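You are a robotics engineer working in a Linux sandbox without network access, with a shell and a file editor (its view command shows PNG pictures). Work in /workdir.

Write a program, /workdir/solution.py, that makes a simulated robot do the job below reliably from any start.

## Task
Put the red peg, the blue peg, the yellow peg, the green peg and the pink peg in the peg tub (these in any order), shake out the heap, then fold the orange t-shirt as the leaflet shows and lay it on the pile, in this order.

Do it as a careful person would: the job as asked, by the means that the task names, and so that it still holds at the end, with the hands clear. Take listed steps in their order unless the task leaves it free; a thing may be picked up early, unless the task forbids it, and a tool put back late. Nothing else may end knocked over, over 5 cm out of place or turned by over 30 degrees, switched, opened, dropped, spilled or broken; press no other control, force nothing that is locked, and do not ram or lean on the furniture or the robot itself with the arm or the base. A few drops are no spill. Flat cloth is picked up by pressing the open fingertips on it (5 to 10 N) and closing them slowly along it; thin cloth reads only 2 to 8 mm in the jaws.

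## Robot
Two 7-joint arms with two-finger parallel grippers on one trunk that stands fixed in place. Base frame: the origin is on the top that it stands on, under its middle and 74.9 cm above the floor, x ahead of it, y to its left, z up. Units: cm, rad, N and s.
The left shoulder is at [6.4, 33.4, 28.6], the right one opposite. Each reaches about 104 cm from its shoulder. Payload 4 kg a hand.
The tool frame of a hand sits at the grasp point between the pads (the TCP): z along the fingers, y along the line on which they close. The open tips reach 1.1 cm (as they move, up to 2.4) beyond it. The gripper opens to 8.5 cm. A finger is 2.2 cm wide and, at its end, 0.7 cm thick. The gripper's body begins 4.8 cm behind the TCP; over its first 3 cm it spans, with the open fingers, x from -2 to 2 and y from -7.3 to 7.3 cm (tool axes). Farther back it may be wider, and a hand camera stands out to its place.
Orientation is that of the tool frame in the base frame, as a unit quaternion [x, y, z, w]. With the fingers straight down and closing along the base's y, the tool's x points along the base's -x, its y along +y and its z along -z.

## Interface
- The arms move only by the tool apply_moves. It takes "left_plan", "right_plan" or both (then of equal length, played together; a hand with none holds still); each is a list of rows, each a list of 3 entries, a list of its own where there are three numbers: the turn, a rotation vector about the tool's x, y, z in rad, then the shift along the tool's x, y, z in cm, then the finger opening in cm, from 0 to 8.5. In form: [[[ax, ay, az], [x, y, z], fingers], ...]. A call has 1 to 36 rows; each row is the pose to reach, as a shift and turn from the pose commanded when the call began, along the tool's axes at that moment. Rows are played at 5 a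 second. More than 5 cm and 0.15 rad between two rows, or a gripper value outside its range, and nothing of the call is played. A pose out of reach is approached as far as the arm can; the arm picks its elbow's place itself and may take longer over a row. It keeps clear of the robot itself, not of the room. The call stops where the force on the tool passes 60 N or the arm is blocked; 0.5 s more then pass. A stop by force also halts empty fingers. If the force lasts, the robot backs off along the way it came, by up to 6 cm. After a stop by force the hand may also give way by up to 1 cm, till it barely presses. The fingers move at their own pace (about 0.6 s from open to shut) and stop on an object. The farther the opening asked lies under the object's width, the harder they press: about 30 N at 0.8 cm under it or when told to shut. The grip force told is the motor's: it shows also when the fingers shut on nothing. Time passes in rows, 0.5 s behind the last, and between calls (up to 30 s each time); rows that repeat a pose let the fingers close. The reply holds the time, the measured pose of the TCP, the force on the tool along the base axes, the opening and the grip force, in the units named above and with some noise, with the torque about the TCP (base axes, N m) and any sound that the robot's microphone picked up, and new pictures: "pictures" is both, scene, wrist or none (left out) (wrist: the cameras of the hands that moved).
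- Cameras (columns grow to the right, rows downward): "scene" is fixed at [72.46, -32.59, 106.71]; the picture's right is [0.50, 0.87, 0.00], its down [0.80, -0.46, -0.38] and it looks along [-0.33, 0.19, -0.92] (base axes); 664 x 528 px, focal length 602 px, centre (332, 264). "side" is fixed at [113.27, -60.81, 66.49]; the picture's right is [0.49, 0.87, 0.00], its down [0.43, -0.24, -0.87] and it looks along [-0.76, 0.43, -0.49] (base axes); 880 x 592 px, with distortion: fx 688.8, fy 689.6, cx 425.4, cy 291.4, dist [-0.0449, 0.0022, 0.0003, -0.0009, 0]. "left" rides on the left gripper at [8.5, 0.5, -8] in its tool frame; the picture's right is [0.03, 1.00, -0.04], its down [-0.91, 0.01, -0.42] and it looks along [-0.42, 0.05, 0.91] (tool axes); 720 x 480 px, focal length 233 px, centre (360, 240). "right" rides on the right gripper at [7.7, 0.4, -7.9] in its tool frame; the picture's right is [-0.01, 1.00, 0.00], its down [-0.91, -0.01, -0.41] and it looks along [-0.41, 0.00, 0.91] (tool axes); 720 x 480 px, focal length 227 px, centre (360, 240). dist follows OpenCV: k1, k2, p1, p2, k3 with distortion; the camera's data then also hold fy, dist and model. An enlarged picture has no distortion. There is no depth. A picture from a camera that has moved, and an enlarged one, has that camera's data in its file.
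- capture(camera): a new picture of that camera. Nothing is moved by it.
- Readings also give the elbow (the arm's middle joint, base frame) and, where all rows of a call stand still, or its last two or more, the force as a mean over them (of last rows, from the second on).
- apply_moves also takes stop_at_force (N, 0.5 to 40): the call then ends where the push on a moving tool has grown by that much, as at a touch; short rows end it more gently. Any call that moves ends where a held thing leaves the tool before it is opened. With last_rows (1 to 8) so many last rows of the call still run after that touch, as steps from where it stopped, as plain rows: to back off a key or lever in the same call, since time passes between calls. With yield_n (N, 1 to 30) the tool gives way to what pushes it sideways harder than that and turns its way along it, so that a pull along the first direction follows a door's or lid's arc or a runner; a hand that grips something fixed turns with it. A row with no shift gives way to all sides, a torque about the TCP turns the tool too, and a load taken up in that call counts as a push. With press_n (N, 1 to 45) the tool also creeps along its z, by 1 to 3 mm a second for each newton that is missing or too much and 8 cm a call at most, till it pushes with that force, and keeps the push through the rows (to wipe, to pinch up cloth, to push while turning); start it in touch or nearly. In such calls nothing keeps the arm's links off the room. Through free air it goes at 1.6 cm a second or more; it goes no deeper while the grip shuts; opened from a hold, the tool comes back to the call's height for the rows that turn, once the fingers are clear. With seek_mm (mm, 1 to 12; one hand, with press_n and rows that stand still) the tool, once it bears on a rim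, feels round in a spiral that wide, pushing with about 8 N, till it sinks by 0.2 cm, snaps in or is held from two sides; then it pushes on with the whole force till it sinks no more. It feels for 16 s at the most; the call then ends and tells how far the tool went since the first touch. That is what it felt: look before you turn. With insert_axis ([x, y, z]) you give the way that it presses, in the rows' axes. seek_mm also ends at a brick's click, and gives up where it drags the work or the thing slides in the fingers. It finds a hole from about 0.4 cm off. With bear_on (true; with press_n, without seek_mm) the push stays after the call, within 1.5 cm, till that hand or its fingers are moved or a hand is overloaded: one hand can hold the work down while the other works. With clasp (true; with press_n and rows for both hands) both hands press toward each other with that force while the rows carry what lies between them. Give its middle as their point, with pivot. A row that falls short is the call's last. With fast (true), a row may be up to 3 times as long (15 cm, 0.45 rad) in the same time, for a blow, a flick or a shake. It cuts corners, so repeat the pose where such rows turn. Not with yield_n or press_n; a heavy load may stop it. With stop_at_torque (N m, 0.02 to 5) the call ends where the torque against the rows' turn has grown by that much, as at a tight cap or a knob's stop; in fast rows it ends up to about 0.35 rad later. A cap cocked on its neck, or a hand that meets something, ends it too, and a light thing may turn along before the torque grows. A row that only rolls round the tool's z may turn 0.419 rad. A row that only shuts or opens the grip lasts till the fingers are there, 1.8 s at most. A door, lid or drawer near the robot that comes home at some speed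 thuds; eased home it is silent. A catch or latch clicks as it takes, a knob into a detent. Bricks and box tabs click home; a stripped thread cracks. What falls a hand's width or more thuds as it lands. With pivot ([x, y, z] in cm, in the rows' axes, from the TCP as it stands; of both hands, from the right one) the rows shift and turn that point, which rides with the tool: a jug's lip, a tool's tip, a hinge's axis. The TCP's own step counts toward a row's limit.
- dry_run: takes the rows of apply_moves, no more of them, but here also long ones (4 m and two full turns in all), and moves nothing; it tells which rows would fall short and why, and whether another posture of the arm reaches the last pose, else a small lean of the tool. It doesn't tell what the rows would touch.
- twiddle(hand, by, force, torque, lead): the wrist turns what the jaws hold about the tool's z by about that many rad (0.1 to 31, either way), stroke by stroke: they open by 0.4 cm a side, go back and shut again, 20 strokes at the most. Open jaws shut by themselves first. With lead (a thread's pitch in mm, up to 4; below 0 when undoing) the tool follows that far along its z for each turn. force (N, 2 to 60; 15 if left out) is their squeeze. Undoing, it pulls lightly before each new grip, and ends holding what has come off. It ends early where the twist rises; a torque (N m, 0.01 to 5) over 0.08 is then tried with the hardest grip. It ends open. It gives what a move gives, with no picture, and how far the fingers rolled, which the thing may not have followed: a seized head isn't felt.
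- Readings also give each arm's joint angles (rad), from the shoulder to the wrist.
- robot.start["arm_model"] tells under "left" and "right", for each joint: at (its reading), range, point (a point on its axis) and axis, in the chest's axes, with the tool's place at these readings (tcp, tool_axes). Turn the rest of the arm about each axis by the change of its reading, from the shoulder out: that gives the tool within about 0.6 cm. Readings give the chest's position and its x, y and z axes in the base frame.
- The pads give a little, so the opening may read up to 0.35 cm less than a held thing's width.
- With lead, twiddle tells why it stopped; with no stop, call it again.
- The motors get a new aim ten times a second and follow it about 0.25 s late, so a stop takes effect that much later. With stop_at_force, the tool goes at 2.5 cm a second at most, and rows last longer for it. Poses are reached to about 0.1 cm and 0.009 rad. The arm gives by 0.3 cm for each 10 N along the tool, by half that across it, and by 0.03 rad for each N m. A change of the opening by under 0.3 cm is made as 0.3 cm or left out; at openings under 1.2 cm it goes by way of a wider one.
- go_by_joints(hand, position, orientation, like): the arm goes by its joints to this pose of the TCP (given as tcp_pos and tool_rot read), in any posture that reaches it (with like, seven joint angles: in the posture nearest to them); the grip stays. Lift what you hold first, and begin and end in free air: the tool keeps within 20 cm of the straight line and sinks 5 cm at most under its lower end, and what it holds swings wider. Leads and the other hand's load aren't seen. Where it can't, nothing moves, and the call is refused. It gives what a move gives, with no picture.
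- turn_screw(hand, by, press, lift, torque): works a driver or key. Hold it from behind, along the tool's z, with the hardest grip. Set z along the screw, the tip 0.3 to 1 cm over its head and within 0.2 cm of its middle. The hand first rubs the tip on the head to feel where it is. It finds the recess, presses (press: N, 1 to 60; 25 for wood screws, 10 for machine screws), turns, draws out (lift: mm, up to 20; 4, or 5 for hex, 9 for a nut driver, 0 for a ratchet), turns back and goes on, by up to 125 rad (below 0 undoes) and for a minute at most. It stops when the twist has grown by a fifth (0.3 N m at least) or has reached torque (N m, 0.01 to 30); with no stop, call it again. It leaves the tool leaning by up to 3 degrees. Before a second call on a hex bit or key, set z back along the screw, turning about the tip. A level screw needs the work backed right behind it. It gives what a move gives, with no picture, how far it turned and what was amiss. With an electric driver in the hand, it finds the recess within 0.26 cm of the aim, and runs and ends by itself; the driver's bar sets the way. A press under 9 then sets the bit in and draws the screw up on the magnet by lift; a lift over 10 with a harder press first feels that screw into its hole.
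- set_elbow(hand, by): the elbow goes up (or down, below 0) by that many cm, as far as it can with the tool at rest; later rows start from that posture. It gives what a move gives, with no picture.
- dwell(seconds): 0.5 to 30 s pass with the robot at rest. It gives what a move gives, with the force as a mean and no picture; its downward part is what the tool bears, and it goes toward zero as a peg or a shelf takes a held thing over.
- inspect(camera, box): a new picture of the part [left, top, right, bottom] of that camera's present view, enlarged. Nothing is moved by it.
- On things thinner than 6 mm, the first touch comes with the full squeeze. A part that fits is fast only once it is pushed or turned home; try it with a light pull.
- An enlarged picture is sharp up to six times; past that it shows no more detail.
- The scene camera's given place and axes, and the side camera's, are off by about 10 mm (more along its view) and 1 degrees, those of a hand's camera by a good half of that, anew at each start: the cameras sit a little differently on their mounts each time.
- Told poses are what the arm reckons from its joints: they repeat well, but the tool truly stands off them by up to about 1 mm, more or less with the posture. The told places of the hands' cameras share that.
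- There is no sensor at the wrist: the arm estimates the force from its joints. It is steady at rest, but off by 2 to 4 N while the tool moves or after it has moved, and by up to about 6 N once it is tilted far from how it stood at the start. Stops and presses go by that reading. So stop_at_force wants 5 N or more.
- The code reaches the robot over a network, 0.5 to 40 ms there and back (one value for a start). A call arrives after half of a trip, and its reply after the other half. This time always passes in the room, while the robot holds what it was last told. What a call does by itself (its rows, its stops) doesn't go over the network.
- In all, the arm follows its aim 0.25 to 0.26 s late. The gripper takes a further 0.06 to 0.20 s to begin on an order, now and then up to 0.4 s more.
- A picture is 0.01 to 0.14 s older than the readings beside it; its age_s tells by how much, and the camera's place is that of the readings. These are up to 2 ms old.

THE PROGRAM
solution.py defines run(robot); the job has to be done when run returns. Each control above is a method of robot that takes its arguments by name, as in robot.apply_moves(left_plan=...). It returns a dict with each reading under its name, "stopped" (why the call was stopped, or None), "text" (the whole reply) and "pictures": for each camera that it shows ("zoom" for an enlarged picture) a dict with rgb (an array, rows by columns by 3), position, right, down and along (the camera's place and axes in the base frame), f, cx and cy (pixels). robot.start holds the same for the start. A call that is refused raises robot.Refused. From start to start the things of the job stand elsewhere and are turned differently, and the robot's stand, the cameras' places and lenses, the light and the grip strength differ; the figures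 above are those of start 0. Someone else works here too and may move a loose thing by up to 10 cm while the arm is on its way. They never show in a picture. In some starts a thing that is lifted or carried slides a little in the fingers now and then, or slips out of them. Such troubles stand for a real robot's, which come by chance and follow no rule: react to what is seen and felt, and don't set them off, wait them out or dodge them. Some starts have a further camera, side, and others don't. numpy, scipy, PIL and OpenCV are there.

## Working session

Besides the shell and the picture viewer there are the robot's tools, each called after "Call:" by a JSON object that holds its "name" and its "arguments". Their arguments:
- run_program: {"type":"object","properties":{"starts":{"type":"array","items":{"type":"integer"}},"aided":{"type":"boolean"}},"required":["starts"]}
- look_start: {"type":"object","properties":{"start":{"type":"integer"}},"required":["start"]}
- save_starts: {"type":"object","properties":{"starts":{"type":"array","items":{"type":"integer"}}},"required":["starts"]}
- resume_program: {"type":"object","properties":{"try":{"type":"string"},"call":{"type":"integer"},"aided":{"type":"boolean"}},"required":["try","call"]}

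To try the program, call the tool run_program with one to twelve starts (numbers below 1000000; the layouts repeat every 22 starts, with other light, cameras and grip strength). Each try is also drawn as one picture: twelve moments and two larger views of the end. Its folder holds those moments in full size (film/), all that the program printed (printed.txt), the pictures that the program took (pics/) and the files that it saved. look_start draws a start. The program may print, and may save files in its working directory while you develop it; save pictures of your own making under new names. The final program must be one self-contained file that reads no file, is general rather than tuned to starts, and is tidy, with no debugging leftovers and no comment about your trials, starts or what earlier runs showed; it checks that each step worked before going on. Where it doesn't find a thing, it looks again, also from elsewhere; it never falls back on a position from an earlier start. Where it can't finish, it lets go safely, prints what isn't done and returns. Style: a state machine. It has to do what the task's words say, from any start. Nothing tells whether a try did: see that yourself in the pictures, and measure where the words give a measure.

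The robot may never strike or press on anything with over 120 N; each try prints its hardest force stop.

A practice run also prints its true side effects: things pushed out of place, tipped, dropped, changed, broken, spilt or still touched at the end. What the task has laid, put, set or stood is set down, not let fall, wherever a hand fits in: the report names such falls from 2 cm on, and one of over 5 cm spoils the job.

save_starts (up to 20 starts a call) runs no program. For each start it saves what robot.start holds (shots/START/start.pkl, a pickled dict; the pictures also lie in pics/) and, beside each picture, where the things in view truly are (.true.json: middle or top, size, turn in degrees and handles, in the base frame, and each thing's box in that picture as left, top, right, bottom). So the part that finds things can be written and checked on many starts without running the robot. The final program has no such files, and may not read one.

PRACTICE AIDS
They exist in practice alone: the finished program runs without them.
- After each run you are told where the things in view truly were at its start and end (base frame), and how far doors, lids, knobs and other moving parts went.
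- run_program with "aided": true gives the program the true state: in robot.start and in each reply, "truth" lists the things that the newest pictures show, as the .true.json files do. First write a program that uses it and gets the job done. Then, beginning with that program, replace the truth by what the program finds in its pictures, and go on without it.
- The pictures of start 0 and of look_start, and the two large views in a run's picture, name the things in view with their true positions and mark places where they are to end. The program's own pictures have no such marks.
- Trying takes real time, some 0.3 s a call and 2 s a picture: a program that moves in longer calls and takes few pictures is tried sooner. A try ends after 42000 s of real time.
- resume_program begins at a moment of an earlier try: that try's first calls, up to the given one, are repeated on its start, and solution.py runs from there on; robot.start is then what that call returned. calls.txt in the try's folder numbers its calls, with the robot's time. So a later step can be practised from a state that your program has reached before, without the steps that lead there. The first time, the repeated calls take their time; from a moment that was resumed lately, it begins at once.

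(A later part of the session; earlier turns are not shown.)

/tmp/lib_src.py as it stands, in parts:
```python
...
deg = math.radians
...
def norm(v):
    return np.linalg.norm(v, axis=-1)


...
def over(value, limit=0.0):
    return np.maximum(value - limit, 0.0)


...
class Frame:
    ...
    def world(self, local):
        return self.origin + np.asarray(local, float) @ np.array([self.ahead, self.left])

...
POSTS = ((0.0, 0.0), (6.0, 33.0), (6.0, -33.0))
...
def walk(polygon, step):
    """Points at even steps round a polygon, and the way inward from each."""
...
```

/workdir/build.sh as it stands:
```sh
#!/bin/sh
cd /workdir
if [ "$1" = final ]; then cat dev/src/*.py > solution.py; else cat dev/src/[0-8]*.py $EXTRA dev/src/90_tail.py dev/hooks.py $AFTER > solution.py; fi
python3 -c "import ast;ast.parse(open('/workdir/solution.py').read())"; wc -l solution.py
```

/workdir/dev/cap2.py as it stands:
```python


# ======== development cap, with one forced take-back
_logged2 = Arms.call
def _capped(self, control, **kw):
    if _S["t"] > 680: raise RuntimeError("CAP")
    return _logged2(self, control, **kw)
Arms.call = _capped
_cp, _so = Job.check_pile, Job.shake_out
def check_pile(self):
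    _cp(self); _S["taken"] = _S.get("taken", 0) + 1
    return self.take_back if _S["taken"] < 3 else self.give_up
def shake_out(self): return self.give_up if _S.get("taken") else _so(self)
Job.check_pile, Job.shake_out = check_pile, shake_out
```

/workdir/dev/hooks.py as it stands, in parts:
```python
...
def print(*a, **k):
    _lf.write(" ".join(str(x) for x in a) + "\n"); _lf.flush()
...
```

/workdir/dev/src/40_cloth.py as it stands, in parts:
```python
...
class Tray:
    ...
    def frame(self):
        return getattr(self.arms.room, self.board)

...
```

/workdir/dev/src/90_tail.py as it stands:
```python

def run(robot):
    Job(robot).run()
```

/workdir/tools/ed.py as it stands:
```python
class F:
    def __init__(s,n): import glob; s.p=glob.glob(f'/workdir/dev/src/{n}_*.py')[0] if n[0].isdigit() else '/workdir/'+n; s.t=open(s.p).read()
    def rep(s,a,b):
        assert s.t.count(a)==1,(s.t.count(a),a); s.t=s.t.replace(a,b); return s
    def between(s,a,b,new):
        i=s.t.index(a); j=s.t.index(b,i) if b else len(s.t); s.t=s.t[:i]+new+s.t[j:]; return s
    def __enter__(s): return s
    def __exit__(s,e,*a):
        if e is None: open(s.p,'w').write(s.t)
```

```bash
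cd /workdir && cat > /tmp/e.py <<'E'
import sys; sys.path.insert(0,'tools')
from ed import F
with F('50') as f:
    f.rep("return self.plan_layout","return self.make_room")
    f.rep("deg(10), deg(42), deg(16))","deg(10), deg(42 if self.visits[peg.colour] < 3 else 56), deg(16))")
with F('25') as f:
    f.rep("np.arange(-2.4, 2.5, 0.8)","np.arange(-3.0, 3.1, 0.75)")
    f.rep('''        grips.append((4 * (level - peg.foot) + 0.5 * abs(shift) + 0.6 * (opening < 4) + 0.7 * blocked, shift, opening, level))''',
'''        blocked += 3 * over(10.5, norm(peg.frame.world((shift, 0)) - POSTS).min())
        grips.append((4 * (level - peg.foot) + 0.5 * abs(shift) + 0.6 * (opening < 4) + 0.7 * blocked, shift, opening, level))''')
E
python3 /tmp/e.py; cat > tools/names.py <<'E'
"""attributes that are read but defined nowhere, and unknown global names"""
import ast,glob,builtins,sys,symtable
import numpy as np, cv2, math, itertools
from scipy import ndimage
from scipy.spatial.transform import Rotation
src="".join(open(f).read() for f in sorted(glob.glob("/workdir/dev/src/*.py"))); T=ast.parse(src)
own={}
for c in [n for n in T.body if isinstance(n,ast.ClassDef)]:
    d={n.name for n in c.body if isinstance(n,ast.FunctionDef)}|{n.target.id for n in c.body if isinstance(n,ast.AnnAssign)}
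    A=[n for n in ast.walk(c) if isinstance(n,ast.Attribute) and isinstance(n.value,ast.Name) and n.value.id=="self"]
    d|={n.attr for n in A if isinstance(n.ctx,ast.Store)}; own[c.name]=d
    for n in A:
        if n.attr not in d: print("undefined",c.name,n.attr,n.lineno)
kinds=dict(arms="Arms",room="Room",cloth="Cloth",shirt="Shirt",layout="Layout",eyes="Eyes",spot="Spot",way="Way",view="View",grid="Grid",tray="Tray")
used=set()
for n in ast.walk(T):
    if isinstance(n,ast.Attribute):
        used.add(n.attr); b=n.value.id if isinstance(n.value,ast.Name) else n.value.attr if isinstance(n.value,ast.Attribute) else None
        if b in kinds and n.attr not in own[kinds[b]]: print("undefined",b,n.attr,n.lineno)
    if isinstance(n,ast.Name) and isinstance(n.ctx,ast.Load): used.add(n.id)
top=symtable.symtable(src,"s","exec"); G={s.get_name() for s in top.get_symbols() if s.is_assigned() or s.is_imported() or s.is_namespace()}
def go(t):
    for s in t.get_symbols():
        if s.is_global() and s.get_name() not in G and not hasattr(builtins,s.get_name()): print("unknown",t.get_name(),s.get_name())
    for c in t.get_children(): go(c)
go(top)
un=[f"{c}.{a}" for c in own for a in own[c] if a not in used and a!="__init__"]+[g for g in G if g not in used and g!="run"]
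if un: print("unused",un)
E
echo 'python3 tools/names.py' >> build.sh; AFTER="dev/cap2.py" ./build.sh; cd tools; python3 pegcheck.py 31 23 24 28 29 34 35 36 37 39 41 42 | cut -c1-400; python3 surv.py 23 24 28 29 34 35 36 37 39 40 41 42
```

```text
2241 solution.py
undefined spot pt 646
unused ['Arms.force']
23 
24 078c false:yellow[ 12. -40.]; 086s tub[-0.   0.5]; 092c false:yellow[ 12. -40.]
28 028s tub[0.1 0.6]; 071s notub
29 090s tub[-0.2  0.6]
34 058s tub[-0.1  0.5]
35 073s tub[0.1 0.7]; 087s notub
36 
37 037t yellow[-1.9  0.1]L4.0; 049c false:yellow[-7. 14.]; 063c false:yellow[-7. 14.]
39 020c tub[0.5 0. ]; 034c tub[0.5 0. ]
41 056s tub[0.5 0.1]
42 028s tub[0.5 0. ]
23 31 True leaflet  4.6  -0 pile  1.8  -2 board  0.5  -2 tub  0.6  -2
24 31 True leaflet  0.4   0 pile  1.7  -2 board  0.8   0 tub  0.9   0
28 31 True leaflet  0.1   0 pile  1.1   1 board  0.9   0 tub  0.7   0
29 31 True leaflet  0.4   0 pile  1.1  -2 board  0.7   2 tub  0.5   2
34 31 True leaflet  0.5   1 pile  1.9  -1 board  0.5   1 tub  0.7   1
35 31 True leaflet  1.0   0 pile  0.8  -1 board  0.8  -1 tub  0.7  -1
36 31 True leaflet None pile  1.3  -3 board  0.4   1 tub  0.5   1
37 31 True leaflet  0.2   1 pile  1.0  -5 board  0.9   1 tub  1.1   1
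39 31 True leaflet None pile  1.5  -3 board  0.1   0 tub  0.1   0
40 31 True leaflet  0.7   0 pile  0.7  -3 board  0.6   1 tub  0.7   1
41 31 True leaflet  0.8   1 pile  1.2  -3 board  0.8   1 tub  0.9   1
42 31 True leaflet  1.0   2 pile  1.0  -2 board  0.2  -1 tub  0.5  -1
```

```bash
cd /workdir && cat build.sh && wc -l dev/src/* && cp -r dev/src bak/src31 && cat dev/cap2.py dev/cap.py
```

```text
#!/bin/sh
cd /workdir
if [ "$1" = final ]; then cat dev/src/*.py > solution.py; else cat dev/src/[0-8]*.py $EXTRA dev/src/90_tail.py dev/hooks.py $AFTER > solution.py; fi
python3 -c "import ast;ast.parse(open('/workdir/solution.py').read())"; wc -l solution.py
python3 tools/names.py
    93 dev/src/00_head.py
   456 dev/src/10_arms.py
   141 dev/src/20_view.py
    52 dev/src/22_eyes.py
   262 dev/src/25_room.py
   199 dev/src/30_shirt.py
    53 dev/src/35_layout.py
   247 dev/src/40_cloth.py
   236 dev/src/50_job.py
   191 dev/src/60_spread.py
   222 dev/src/70_fold.py
     3 dev/src/90_tail.py
  2155 total


# ======== development cap, with one forced take-back
_logged2 = Arms.call
def _capped(self, control, **kw):
    if _S["t"] > 680: raise RuntimeError("CAP")
    return _logged2(self, control, **kw)
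Arms.call = _capped
_cp, _so = Job.check_pile, Job.shake_out
def check_pile(self):
    _cp(self); _S["taken"] = _S.get("taken", 0) + 1
    return self.take_back if _S["taken"] < 3 else self.give_up
def shake_out(self): return self.give_up if _S.get("taken") else _so(self)
Job.check_pile, Job.shake_out = check_pile, shake_out


# ======== development cap
class _Cap(BaseException): pass
_logged2 = Arms.call
def _capped(self, control, **kw):
    if _S["t"] > 540: raise RuntimeError("CAP")
    return _logged2(self, control, **kw)
Arms.call = _capped
_again = Job.again
Job.again = lambda self, what, most: _again(self, what, 0 if what == "take back" else most)
```

```bash
cd /workdir && cat dev/src/00* dev/src/10* dev/src/20* dev/src/22*
```

```text
"""Put the pegs in their tub, shake out the orange t-shirt, fold it and lay it on the pile.

Lengths are in cm and angles in rad, in the robot's base frame. Job, at the end of the
file, is the state machine; Arms plans and plays its moves; Room and Shirt hold what the
pictures show.
"""
import itertools
import math
from contextlib import contextmanager
from dataclasses import dataclass, replace

import cv2
import numpy as np
from scipy import ndimage
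from scipy.optimize import least_squares
from scipy.spatial import cKDTree
from scipy.spatial.transform import Rotation

HANDS = ("left", "right")
SIDE = {"left": 1, "right": -1}
OTHER = {"left": "right", "right": "left"}
UP = np.array([0.0, 0.0, 1.0])
deg = math.radians


class Trouble(Exception):
    """A step did not go as planned."""


def norm(v):
    return np.linalg.norm(v, axis=-1)


def unit(v):
    v = np.asarray(v, float)
    return v / np.maximum(norm(v), 1e-9)[..., None]


def along(angle):
    return np.stack([np.cos(angle), np.sin(angle)], -1)


def angle_of(v):
    v = np.asarray(v, float)
    return np.arctan2(v[..., 1], v[..., 0])


def across(v):
    """The level direction a quarter turn to the left of v."""
    v = np.asarray(v, float)
    return np.stack([-v[..., 1], v[..., 0]], -1)


def wrap(angle, period=2 * math.pi):
    return (angle + period / 2) % period - period / 2


def over(value, limit=0.0):
    return np.maximum(value - limit, 0.0)


def xyz(xy, z):
    xy = np.asarray(xy, float)[..., :2]
    return np.concatenate([xy, np.broadcast_to(z, xy.shape[:-1])[..., None]], -1)


@dataclass
class Frame:
    """A place on the table with a direction; local points are (ahead, to the left)."""
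    origin: np.ndarray
    angle: float

    @property
    def ahead(self):
        return along(self.angle)

    @property
    def left(self):
        return across(self.ahead)

    def world(self, local):
        return self.origin + np.asarray(local, float) @ np.array([self.ahead, self.left])

    def local(self, world):
        return (np.asarray(world, float) - self.origin) @ np.array([self.ahead, self.left]).T

    def near(self, other, distance=1.5, turn=deg(5)):
        return norm(self.origin - other.origin) < distance and abs(wrap(self.angle - other.angle)) < turn

    def corners(self, size):
        return self.world(np.array([[1, 1], [1, -1], [-1, -1], [-1, 1]]) * np.asarray(size) / 2)


# ---------------------------------------------------------------- the arms

SHOULDER = {hand: np.array([6.0, 33.0 * SIDE[hand], 28.6]) for hand in HANDS}
REST = {hand: np.array([42.0, 44.0 * SIDE[hand], 36.0]) for hand in HANDS}
UPPER_ARM, FOREARM, WRIST_TO_TCP = 42.1, 31.4, 31.0
UNDOABLE = 30.0

# The longest step and turn of a row; the last of these needs fast rows.
GENTLE, STEADY, BRISK = (2.5, 0.12), (4.2, 0.13), (9.0, 0.3)

# How far each ball of the hand and of the arm may stand off its place, as the arm picks its elbow's place itself.
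SWAY = np.array([0, 0, 0, 0.5, 1.0] + [0] * 8 + [1.5, 2.5, 3.2, 3.5, 3.2, 2.5, 1.5])


def hand_balls(grip):
    """Balls (x, y, z, radius) that enclose the hand, in its tool frame; the first five lie on its axis."""
    finger, knuckle = grip / 2 + 0.4, 3.0 + grip / 4
    return np.array([(0, 0, -3, 1.5), (0, 0, -11, 4.5), (0, 0, -17, 4.2), (0, 0, -24, 4.5), (0, 0, -31, 5.2),
                     (0, finger, -1, 1.0), (0, -finger, -1, 1.0), (0, knuckle, -5.5, 2.3), (0, -knuckle, -5.5, 2.3),
                     (8.5, 0, -8.5, 2.6), (-3.9, 0, -11, 2.3), (6, 2.3, -17.5, 3), (6, -2.3, -17.5, 3)], float)


def tip_offset(axes, grip):
    """From the TCP to the point between the fingertips that is level with their lowest edge."""
    beyond = np.sqrt(5.715 ** 2 - (np.asarray(grip) / 2 - 0.55) ** 2) - 3.27
    lower = np.abs(axes[..., 2, 1]) * (0.6 + np.asarray(grip) / 2)
    return axes[..., 2] * beyond[..., None] - axes[..., 0] * np.clip(5 * axes[..., 2:, 0], -1, 1) - lower[..., None] * UP


def tool_axes(heading, lean):
    """The camera's side faces `heading`; then the fingertips swing out from straight down by `lean`."""
    turn = Rotation.from_rotvec(xyz(-across(lean), 0.0)) * Rotation.from_rotvec(np.asarray(heading)[..., None] * UP)
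    return turn.as_matrix() * [1, -1, -1]


def tool_of(poses):
    """The TCP and tool axes of poses, which are (fingertip x, y, z, heading, lean x, lean y, grip)."""
    axes = tool_axes(poses[..., 3], poses[..., 4:6])
    return poses[..., :3] - tip_offset(axes, poses[..., 6]), axes


def azimuth(hand, point):
    return angle_of(np.asarray(point)[..., :2] - SHOULDER[hand][:2])


def raised_elbow(hand, wrist):
    """The centre of the circle that the elbow can swing round, and the elbow at its highest."""
    span = np.clip(norm(wrist - SHOULDER[hand]), 12.0, UPPER_ARM + FOREARM - 0.05)[..., None]
    line = unit(wrist - SHOULDER[hand])
    foot = (UPPER_ARM ** 2 - FOREARM ** 2 + span ** 2) / (2 * span)
    centre = SHOULDER[hand] + foot * line
    return centre, centre + np.sqrt(UPPER_ARM ** 2 - foot ** 2) * unit(UP - line * line[..., 2:])


def strain(hand, points):
    """A quick measure of how awkward places are for a hand's fingertips."""
    radius = norm(points[..., :2] - SHOULDER[hand][:2])
    upright, leaning = (np.sqrt(over(72.0 ** 2 - (points[..., 2] + 33.4 * math.cos(lean) - 28.6) ** 2))
                        + 33.4 * math.sin(lean) for lean in (deg(10), deg(60)))
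    far = 2.0 * (over(radius, upright) / (leaning - upright)) ** 2 + 3.0 * over(radius, leaning - 1)
    near = (over(28.0, radius) / 8) ** 3 + (over(17.0, norm(points[..., :2])) / 4) ** 2
    return far + near + over(15.0, norm(points[..., :2] - SHOULDER[OTHER[hand]][:2]))


def pair_strain(left, right):
    """The same for both hands, with the cost of arms that come close or cross."""
    gaps = []
    for hand, own, other in (("left", left, right), ("right", right, left)):
        arm, offset = own[..., :2] - SHOULDER[hand][:2], other[..., :2] - SHOULDER[hand][:2]
        beside = -SIDE[hand] * (across(unit(arm)) * offset).sum(-1)
        gaps.append(np.where((unit(arm) * offset).sum(-1) < norm(arm), beside, norm(offset - arm)))
    return strain("left", left) + strain("right", right) + (over(11.0, np.minimum(*gaps)) / 7) ** 2


@dataclass
class Way:
    """A point of a path for the fingertips; the planner picks how the hand is turned there."""
    at: np.ndarray
    grip: float = 0.0
    jaws: float = None          # if given, the jaws close level, along this direction
    slack: float = 0.0          # or up to this far off it
    tilt: float = deg(50)       # and the hand tilts about that line by no more than this
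    cant: float = 0.0           # how far the jaws may be out of level
    pitch: float = 0.0          # the tilt about the jaws' line from which `tilt` counts
    lean: np.ndarray = None     # if given, the lean that would be best
    beside: tuple = None        # if given, the frame, size and height of a thing that stands close by
    turn: float = 0.0           # how far what is held has turned since the last point
    rigid: float = 0.0          # how much it matters that the hand neither twists nor pitches against what it holds
    sees: np.ndarray = None     # if given, `at` is a place for the camera, which has to see these points


class Stances:
    """Poses of a hand, with the room they need and their cost; with `most`, only so many of the cheapest."""

    def __init__(self, hand, poses, cost, room, most=None):
        tcp, axes = tool_of(poses)
        shoulder, wrist = SHOULDER[hand], tcp - WRIST_TO_TCP * axes[..., 2]
        elbow = raised_elbow(hand, wrist)[1]
        on_hand = hand_balls(poses[:, 6].max())
        on_arm = [wrist + f * (elbow - wrist) for f in (0.25, 0.5, 0.75, 1.0)]
        on_arm += [elbow + f * (shoulder - elbow) for f in (0.2, 0.4, 0.6)]
        balls = np.concatenate([tcp[:, None] + on_hand[:, :3] @ axes.transpose(0, 2, 1), np.stack(on_arm, 1)], 1)
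        self.radii = np.array([*on_hand[:, 3], 4.6, 4.6, 4.8, 6.0, 5.0, 5.0, 5.0])
        cost = cost + self._joint_cost(shoulder, elbow, wrist, axes) + 0.5 * norm(poses[:, 4:6])
        keep = cost < cost.min() + (25 if most else np.inf)
        cost, poses, balls = cost[keep], poses[keep], balls[keep]
        bulky = self.radii > 2
        columns = np.min([np.hypot(norm(balls[:, :13, :2] - s[:2]), over(balls[:, :13, 2], 33.0)) - 2.5 * (s is not shoulder)
                          for s in SHOULDER.values()], 0) - np.where(balls[:, :13, 2] > 20, 6.0, 4.6)
        spare = room.distance(balls) - self.radii
        cost += 3.0 * over(1.5, spare)[:, bulky].sum(1) + 0.3 * over(4.0, spare[:, bulky].min(1))
        cost += 1.2 * over(5.5, spare[:, 13:].min(1))
        cost += 6.0 * over(self.radii + 0.5, balls[..., 2] - room.table)[:, bulky].sum(1)
        cost += 3.0 * over(self.radii[:13] + 1.5, columns).sum(1)
        keep = np.argsort(cost)[:most] if most else slice(None)
        self.poses, self.cost, self.balls = poses[keep], cost[keep], balls[keep]

    @staticmethod
    def _joint_cost(shoulder, elbow, wrist, axes):
        span, forearm = norm(wrist - shoulder), unit(wrist - elbow)
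        outward = unit(xyz(wrist - shoulder, 0.0))
        pitch = np.arcsin((unit(elbow - shoulder) * outward).sum(-1))
        hinge = np.cross(forearm, axes[..., 2])
        bend = np.arccos(np.clip((forearm * axes[..., 2]).sum(-1), -1, 1))
        droop = np.arcsin(np.clip((hinge * np.cross(UP, outward)).sum(-1), -1, 1))
        roll = np.arccos(np.clip(-(unit(hinge) * axes[..., 1]).sum(-1), -1, 1))
        return (12 * over(span, 72.0) + 0.05 * over(span, 62.0) + 12 * over(26.0, span) + 1.5 * over(deg(10), pitch)
                + 40 * over(bend, deg(110)) + 12 * over(deg(18), droop) + 20 * over(roll, deg(145)) + 0.04 * roll ** 2)

    def gaps_to(self, other, choice, slim):
        """The gaps to one pose of the other arm; a slim arm has nothing standing off its axis."""
        use = np.r_[0:5, 13:20] if slim else np.arange(20)
        balls, radii = other.balls[choice, use], (other.radii + SWAY)[use]
        flat = self.balls.reshape(-1, 3)
        apart = np.sqrt(over((flat ** 2).sum(1)[:, None] + (balls ** 2).sum(1) - 2 * flat @ balls.T))
        return ((apart - radii).min(1).reshape(len(self.poses), -1) - self.radii - SWAY).min(1)

    def gaps(self, other):
        """The gaps to the other arm, pose by pose."""
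        apart = norm(self.balls[:, :, None] - other.balls[:, None])
        return (apart - (self.radii + SWAY)[:, None] - other.radii - SWAY).min((1, 2))


class Arms:
    """Plans and plays the moves of both arms."""

    def __init__(self, robot, room):
        self.robot, self.room, self.now = robot, room, robot.start
        self.grip = {hand: min(8.5, self.opening(hand)) for hand in HANDS}
        self.meetings = 0
        self.mount = {}
        for hand in HANDS:
            picture = robot.start["pictures"].get(hand) or robot.capture(camera=hand)["pictures"][hand]
            tcp, axes = self.tool(hand)
            self.mount[hand] = ((picture["position"] - tcp) @ axes,
                                np.array([picture["right"], picture["down"], picture["along"]]) @ axes,
                                np.array([picture["cx"], picture["cy"]]) / picture["f"])

    def tool(self, hand):
        return np.array(self.now[hand + "_tcp_pos"]), Rotation.from_quat(self.now[hand + "_tool_rot"]).as_matrix()

    def pose(self, hand):
        tcp, axes = self.tool(hand)
        tip = tcp + tip_offset(axes, self.grip[hand])
        lean = unit(axes[:2, 2]) * math.acos(min(1.0, -axes[2, 2]))
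        upright = Rotation.from_rotvec(xyz(across(lean), 0.0)).apply(axes[:, 0])
        heading = azimuth(hand, tip) + wrap(angle_of(upright) - azimuth(hand, tip))
        return np.array([*tip, heading, *lean, self.grip[hand]])

    def tip(self, hand):
        return self.pose(hand)[:3]

    def opening(self, hand):
        return float(self.now[hand + "_opening"])

    def force(self, hand):
        return np.array(self.now[hand + "_wrist_force"])

    def call(self, control, **arguments):
        try:
            reply = getattr(self.robot, control)(**arguments)
        except self.robot.Refused as refusal:
            raise Trouble(f"{control} was refused: {refusal}") from refusal
        if "left_tcp_pos" in reply:
            self.now = reply
        return reply

    # ---- planning

    def nearness(self, gap):
        """The cost of a gap between the arms; it grows each time that they have been in each other's way."""
        return 6.0 * over(1.2, gap) + (0.25 + 0.5 * min(self.meetings, 3)) * over(4.5, gap)

    def stances(self, hand, way):
        facing = azimuth(hand, way.at)
        if way.jaws is None:
            turn, out, side = (np.radians(a).ravel() for a in np.meshgrid(
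                np.arange(-150, 151, 15), (-45, -30, -15, 0, 12, 24, 36, 48, 60, 70), (-32, -14, 0, 14, 32)))
            heading = round(facing / deg(15)) * deg(15) + turn
            lean, cost = out[:, None] * along(facing) + side[:, None] * across(along(facing)), 0 * turn
        else:
            off, flip, out, side = (a.ravel() for a in np.meshgrid(
                np.linspace(-way.slack, way.slack, 1 + 2 * math.ceil(way.slack / deg(15) - 0.01)), (-1, 0, 1),
                np.linspace(-way.tilt, way.tilt, 1 + 2 * math.ceil(way.tilt / deg(7))),
                np.linspace(-way.cant, way.cant, 1 + 2 * math.ceil(way.cant / deg(8)))))
            heading = facing + wrap(way.jaws + math.pi / 2 + off - facing, math.pi) + flip * math.pi
            lean = (way.pitch + out[:, None]) * along(heading) + side[:, None] * across(along(heading))
            cost = 4 * off ** 2 + 99 * (np.abs(heading - facing) > deg(165))
            cost += out ** 2 + 20 * side ** 2 if way.lean is None else 0
        if way.lean is not None:
            cost += 2.5 * norm(lean - way.lean) ** 2
        if way.beside:
            (frame, size, top), axes, balls = way.beside, tool_axes(heading, lean), hand_balls(way.grip)
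            points = way.at + balls[:, :3] @ axes.transpose(0, 2, 1) - tip_offset(axes, way.grip)[:, None]
            outside = xyz(np.abs(frame.local(points[..., :2])) - np.divide(size, 2), points[..., 2] - way.at[2] - top)
            cost += 4 * over(balls[:, 3], norm(over(outside))).sum(1)
        tips = np.tile(np.asarray(way.at, float), (len(heading), 1))
        if way.sees is not None:
            shifts = np.repeat([-24.0, -16.0, -8.0, 0.0, 10.0], len(heading))
            heading, lean = np.tile(heading, 5), np.tile(lean, (5, 1))
            tips, cost = self._viewpoints(hand, way, way.at + shifts[:, None] * xyz(along(facing), 0.0), heading, lean)
            cost += 0.1 * np.abs(shifts)
        keep = cost < cost.min() + 12
        poses = np.column_stack([tips, heading, lean, np.full(len(tips), way.grip)])
        return Stances(hand, poses[keep], cost[keep], self.room, 450)

    def _viewpoints(self, hand, way, cameras, heading, lean):
< truncated lines 321-445 >
...r paths."""
        return np.max([norm((path - self.pose(hand))[:, :6] * [1, 1, 1, 0, 5, 5]) for hand, path in paths.items()], 0)

    @staticmethod
    def _within(hand, path, pace):
        """Whether these rows keep to a pace, and ask no more of the shoulder and the elbow than they can follow."""
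        tcp, axes = tool_of(path)
        turns = Rotation.from_matrix(axes[:-1].transpose(0, 2, 1) @ axes[1:]).magnitude()
        wrist = tcp - WRIST_TO_TCP * axes[..., 2]
        forearm = unit(wrist - raised_elbow(hand, wrist)[1])
        return (norm(np.diff(path[:, :3], axis=0)).max() <= pace[0] and norm(np.diff(tcp, axis=0)).max() <= pace[0] + 0.6
                and turns.max() <= pace[1] and norm(np.diff(forearm, axis=0)).max() <= max(0.16, pace[1] - 0.14)
                and np.abs(wrap(np.diff(azimuth(hand, wrist)))).max() <= 0.24)

    def _rows(self, hand, path):
        origin, start = self.tool(hand)
        tcp, axes = tool_of(path)
        turns, shifts = Rotation.from_matrix(start.T @ axes).as_rotvec(), (tcp - origin) @ start
        return [[t.tolist(), s.tolist(), float(g)] for t, s, g in zip(turns, shifts, np.clip(path[:, 6], 0, 8.5))]

    def nudge(self, shifts, grip=None, **options):
        """Shift hands from where they are, through one offset or several, without turning them."""
        poses = {}
        for hand, offsets in shifts.items():
            poses[hand] = self.pose(hand) + np.pad(np.atleast_2d(offsets).astype(float), ((0, 0), (0, 4)))
            poses[hand][:, 6] = self.grip[hand] if grip is None else grip
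        return self.play(poses, **options)

    def go(self, ways, then=None, **options):
        """Go through the ways, in poses from which the ways in `then` can follow."""
        return self.follow(*self.route(ways, then or {}), **options)

    def follow(self, poses, worst, **options):
        if worst > UNDOABLE:
            raise Trouble("the arms can't get there")
        return self.play(poses, **options)

    def travel(self, goals, clearance, then=None):
        """Take the hands over everything to their goals, at once or in turn; a hand without one goes to its rest."""
        goals = dict(goals)
        for hand in HANDS:
            if hand not in goals and norm(self.tip(hand) - REST[hand]) > 2:
                goals[hand] = Way(REST[hand], max(self.grip[hand], 3.0))
        if not goals:
            return
        count = 1 + math.ceil(max(norm((goal.at - self.tip(hand))[:2]) for hand, goal in goals.items()) / 16)
        arcs = {hand: self._arc(hand, goal, clearance, count) for hand, goal in goals.items()}
        poses, worst = self.route(arcs, then or {})
        for first in HANDS if len(goals) == 2 and worst > 3 else ():
            ahead, behind = arcs[first], arcs[OTHER[first]]
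            in_turn = self.route({first: ahead + ahead[-1:] * len(behind), OTHER[first]: [None] * len(ahead) + behind}, then or {})
            if in_turn[1] < worst - 1:
                poses, worst = in_turn
        self.follow(poses, worst, pace=BRISK)
        for hand in goals:
            self.raise_elbow(hand)
            if abs(self.now[hand + "_joint angles"][0] + SIDE[hand] * azimuth(hand, self.tip(hand))) > 1.7:
                self.unwind(hand, self.pose(hand)[:6])

    def _arc(self, hand, goal, clearance, count):
        """Ways round the shoulder to a goal, each high enough for the stretches before and after it."""
        end = goal.at if goal.sees is None else self.stances(hand, goal).poses[0, :3]
        ends = [(azimuth(hand, p), max(20.0, norm(p[:2] - SHOULDER[hand][:2])), p[2]) for p in (self.tip(hand), end)]
        fine = np.linspace(*ends, 8 * count - 7)
        track = SHOULDER[hand][:2] + along(fine[:, 0]) * fine[:, 1:2]
        return [Way(xyz(track[k], max(fine[k, 2], self.room.highest(track[max(k - 8, 0):k + 9], 5.0) + 6.0,
                                      self.room.table + clearance)), goal.grip) for k in range(0, len(fine), 8)] + [goal]

    def rise(self, height):
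        """Open both hands and take them up to at least that height, and toward the middle of their reach."""
        shifts = {}
        for hand in HANDS:
            tip = self.tip(hand)
            climb, radius = over(height, tip[2]), norm(tip[:2] - SHOULDER[hand][:2])
            back = xyz(along(azimuth(hand, tip)), 0.0) * np.clip(48 - radius, -0.8 * climb, 0.4 * climb)
            shifts[hand] = [min(climb, 5.0) * UP + 0.1 * back, climb * UP + back]
        self.nudge(shifts, grip=4.0)

    def part(self):
        """Take each hand a little up and, where there is room, away from the other arm."""
        poses = {}
        for hand in HANDS:
            outward = SIDE[hand] * across(along(azimuth(hand, self.tip(hand))))
            choices = self.pose(hand) + [[*(step * outward), 3, 0, 0, 0, 0] for step in (6, 3, 0)]
            poses[hand] = Stances(hand, choices, np.arange(3.0), self.room, 1).poses
        self.play(poses)

    def swivel(self, hand):
        """How far the elbow has drifted from its highest place."""
        tcp, axes = self.tool(hand)
        return norm(raised_elbow(hand, tcp - WRIST_TO_TCP * axes[:, 2])[1] - self.now[hand + "_elbow"])

    def raise_elbow(self, hand):
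        drifted = self.swivel(hand) > 8.5
        if drifted:
            self.call("set_elbow", hand=hand, by=20)
        return drifted

    def unwind(self, hand, pose):
        """Go by the joints to a pose high over the table, elbow up and wrist unwound."""
        tcp, axes = tool_of(np.array([*pose, self.grip[hand]]))
        self.call("go_by_joints", hand=hand, position=tcp.tolist(), orientation=Rotation.from_matrix(axes).as_quat().tolist(),
                  like=[float(-SIDE[hand] * azimuth(hand, tcp)), 0.4, 0.0, 1.5, 0.0, 1.2, 0.0])


# ---------------------------------------------------------------- pictures

class Grid:
    """Square cells on the table, indexed [ahead, left] in a frame at their middle."""

    def __init__(self, frame, size, cell):
        self.frame, self.cell = frame, cell
        self.shape = tuple(int(round(s / cell)) for s in size)
        self.middle = (np.array(self.shape) - 1) / 2
        self.xy = self.place(np.stack(np.indices(self.shape), -1))

    def place(self, index):
        return self.frame.world((np.asarray(index) - self.middle) * self.cell)

    def index(self, xy):
        return self.frame.local(np.asarray(xy)[..., :2]) / self.cell + self.middle

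    def at(self, cells, xy):
        index = np.clip(np.rint(self.index(xy)), 0, np.array(self.shape) - 1).astype(int)
        return cells[index[..., 0], index[..., 1]]

    def area(self, mask):
        return np.count_nonzero(mask) * self.cell ** 2

    def depth(self, mask):
        """How far each cell lies inside the mask; below zero outside it."""
        inner, outer = (cv2.distanceTransform(m.astype(np.uint8), cv2.DIST_L2, 5) for m in (mask, ~mask))
        return (np.minimum(inner, 1e4) - np.minimum(outer, 1e4)) * self.cell

    def opened(self, mask, radius):
        return self.depth(self.depth(mask) > radius) >= -radius

    def closed(self, mask, radius):
        return self.depth(self.depth(mask) >= -radius) > radius

    def blobs(self, mask, least):
        """The mask's connected parts of at least that area, the largest first."""
        _, labels, stats, _ = cv2.connectedComponentsWithStats(mask.astype(np.uint8), connectivity=4)
        areas = stats[1:, cv2.CC_STAT_AREA] * self.cell ** 2
        return [labels == k + 1 for k in np.argsort(-areas) if areas[k] >= least]

    def convex(self, mask):
        hull = cv2.convexHull(cv2.findNonZero(mask.astype(np.uint8)))
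        return cv2.fillConvexPoly(np.zeros(self.shape, np.uint8), hull, 1) > 0

    def box(self, frame, size):
        return (np.abs(frame.local(self.xy)) <= np.asarray(size) / 2).all(-1)

    def rectangle(self, mask):
        """The tightest rectangle round the mask: a frame along its longer side, and its size."""
        a, b, c, _ = self.place(cv2.boxPoints(cv2.minAreaRect(np.argwhere(mask).astype(np.float32))))
        long, short = sorted((b - a, c - b), key=norm, reverse=True)
        return Frame((a + c) / 2, float(angle_of(long))), np.array([norm(long), norm(short)]) + self.cell


class View:
    """One picture. Its tones are log(red/green), log(blue/green) and log(green), less the table's."""

    def __init__(self, picture, hand, tint=None):
        self.hand = hand
        self.rgb = np.ascontiguousarray(picture["rgb"], np.uint8)
        self.position = np.asarray(picture["position"], float)
        self.axes = np.array([picture["right"], picture["down"], picture["along"]], float)
        self.told = self.position, self.axes
        self.focal = float(picture["f"])
        self.centre = np.array([picture["cx"], picture["cy"]]) - 0.5
        red, green, blue = cv2.split(cv2.log(cv2.GaussianBlur(self.rgb.astype(np.float32), (0, 0), 0.7) + 4))
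        self.tones = cv2.merge([red - green, blue - green, green])
        self.tint = self._table_tone(self._main_tint() if tint is None else tint)
        self.tones -= self.tint.astype(np.float32)

    def _main_tint(self):
        """The greenest of the colours that cover much of the space before the robot."""
        tones = self.sample(xyz(np.stack(np.mgrid[0:100, -45:50], -1), 0.0)).reshape(-1, 3)
        tones = tones[tones[:, 2] > 4.1]
        edges = np.arange(-0.6, 0.3, 0.01)
        counts = ndimage.gaussian_filter(np.histogram2d(tones[:, 0], tones[:, 1], [edges, edges])[0], 1.5)
        peaks = np.argwhere((counts == ndimage.maximum_filter(counts, 7)) & (counts >= 0.3 * counts.max()))
        return np.array([*edges[peaks[0]], 5.2])

    def _table_tone(self, guess):
        tones = self.tones[::5, ::5].reshape(-1, 3)
        tones = tones[(norm(tones[:, :2] - guess[:2]) < 0.04) & (tones[:, 2] > 4.1)]
        return np.median(tones, 0) if len(tones) > 300 else guess

    def corrected(self, errors):
        """Apply this camera's shift (cm) and turn (degrees) from where it is told to be."""
        error, (position, axes) = errors[HANDS.index(self.hand)], self.told
        self.position = position + error[:3] @ axes
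        self.axes = Rotation.from_rotvec(np.radians(error[3:])).as_matrix() @ axes
        return self

    def marks(self):
        """Rays, in the camera's axes, to spots that can be told apart, and their descriptions."""
        sift = cv2.SIFT_create(1200, contrastThreshold=0.015)
        spots, looks = sift.detectAndCompute(cv2.cvtColor(self.rgb, cv2.COLOR_RGB2GRAY), None)
        return unit(xyz((np.reshape([spot.pt for spot in spots], (-1, 2)) - 0.25 - self.centre) / self.focal, 1.0)), looks

    def pixels(self, points):
        seen = (points - self.position) @ self.axes.T
        flat = seen[..., :2] / np.maximum(seen[..., 2:], 0.5)
        return np.clip(flat * self.focal + self.centre, -9, 9999).astype(np.float32)

    def sample(self, points):
        """The tones at a sheet of points; not a number where they are out of the picture."""
        return cv2.remap(self.tones, self.pixels(points), None, cv2.INTER_LINEAR,
                         borderMode=cv2.BORDER_CONSTANT, borderValue=(np.nan,) * 3)


WHITE = np.array([0.13, 0.06])


def is_table(tones):
    return (np.hypot(tones[..., 0], 0.7 * tones[..., 1]) < 0.06) & (np.abs(tones[..., 2] + 0.25) < 0.6)


def is_pale(tones):
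    return (np.hypot(tones[..., 0] - WHITE[0], 0.7 * (tones[..., 1] - WHITE[1])) < 0.11) & ~is_table(tones)


def is_lit(tones):
    return tones[..., 2] > -0.8


def hue_and_strength(tones):
    colour = tones[..., :2] - WHITE
    return np.degrees(angle_of(colour)), norm(colour)


def redness(tones):
    """How much redder than the table an orange colour is; zero for other colours."""
    hue, _ = hue_and_strength(tones)
    return np.where((hue > -62) & (hue < 15) & (tones[..., 2] > -2.2), tones[..., 0], 0.0)


def orange_cells(grid, red):
    """The cells that are about as red as the reddest broad patch, which wood never is."""
    ranked, least = np.sort(red[grid.opened(red > 0.35, 1.2)]), round(80 / grid.cell ** 2)
    return red > (0.62 * ranked[-least] if len(ranked) >= least else np.inf)


class Eyes:
    """The hand cameras, with what their own pictures tell of how they sit on their brackets."""

    def __init__(self, arms):
        self.arms = arms
        self.tint = dict.fromkeys(HANDS)
        self.error = np.zeros((2, 6))

    def take(self, hand):
        view = View(self.arms.call("capture", camera=hand)["pictures"][hand], hand, self.tint[hand])
        self.tint[hand] = view.tint if self.tint[hand] is None else self.tint[hand]
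        return view.corrected(self.error)

    def enlarge(self, view, points):
        """A sharper picture of the part of a view that shows the points."""
        pixels, size = view.pixels(points), view.rgb.shape[1::-1]
        low, high = np.clip(pixels.min(0) - 8, 0, size), np.clip(pixels.max(0) + 8, 0, size)
        reply = self.arms.call("inspect", camera=view.hand, box=[int(v) for v in (*low, *high)])
        return View(reply["pictures"]["zoom"], view.hand, view.tint).corrected(self.error)

    def calibrate(self, views):
        """Shift and turn each camera on its bracket till the rays to marks seen in two views meet."""
        marks = [view.marks() for view in views]
        pairs = [(i, j, *marks[i][0][best.queryIdx], *marks[j][0][best.trainIdx])
                 for i, j in itertools.combinations(range(len(views)), 2) if min(len(marks[i][0]), len(marks[j][0])) > 2
                 for best, second in cv2.BFMatcher().knnMatch(marks[i][1], marks[j][1], k=2)
                 if best.distance < 0.8 * second.distance]

        def misses(error, pairs):
            for view in views:
                view.corrected(error.reshape(2, 6))
            places, axes = np.array([v.position for v in views]), np.array([v.axes for v in views])
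            i, j = pairs[:, :2].astype(int).T
            a, b = np.einsum("ni,nij->nj", pairs[:, 2:5], axes[i]), np.einsum("ni,nij->nj", pairs[:, 5:], axes[j])
            base, normal = places[j] - places[i], np.cross(a, b)
            depths = np.stack([(np.cross(base, ray) * normal).sum(1) for ray in (b, a)], 1) / (norm(normal)[:, None] ** 2 + 1e-9)
            sound = (depths.min(1) > 18) & (depths.max(1) < 250) & (norm(normal) > 0.1)
            return views[0].focal * (base * unit(normal)).sum(1) / (norm(depths) + 1e-9), sound

        def residuals(error, scale):
            miss = misses(error, pairs)[0]
            return np.r_[np.sign(miss) * np.sqrt(np.log1p((miss / scale) ** 2)), error / 0.6]

        pairs = np.reshape(pairs, (-1, 8))
        miss, sound = misses(self.error, pairs)
        pairs = pairs[sound & (np.abs(miss) < 12)]
        for scale in (3.0, 1.0, 0.4) if len(pairs) > 60 else ():
            self.error = least_squares(residuals, self.error.ravel(), args=(scale,)).x.reshape(2, 6)
        for view in views:
            view.corrected(self.error)
```

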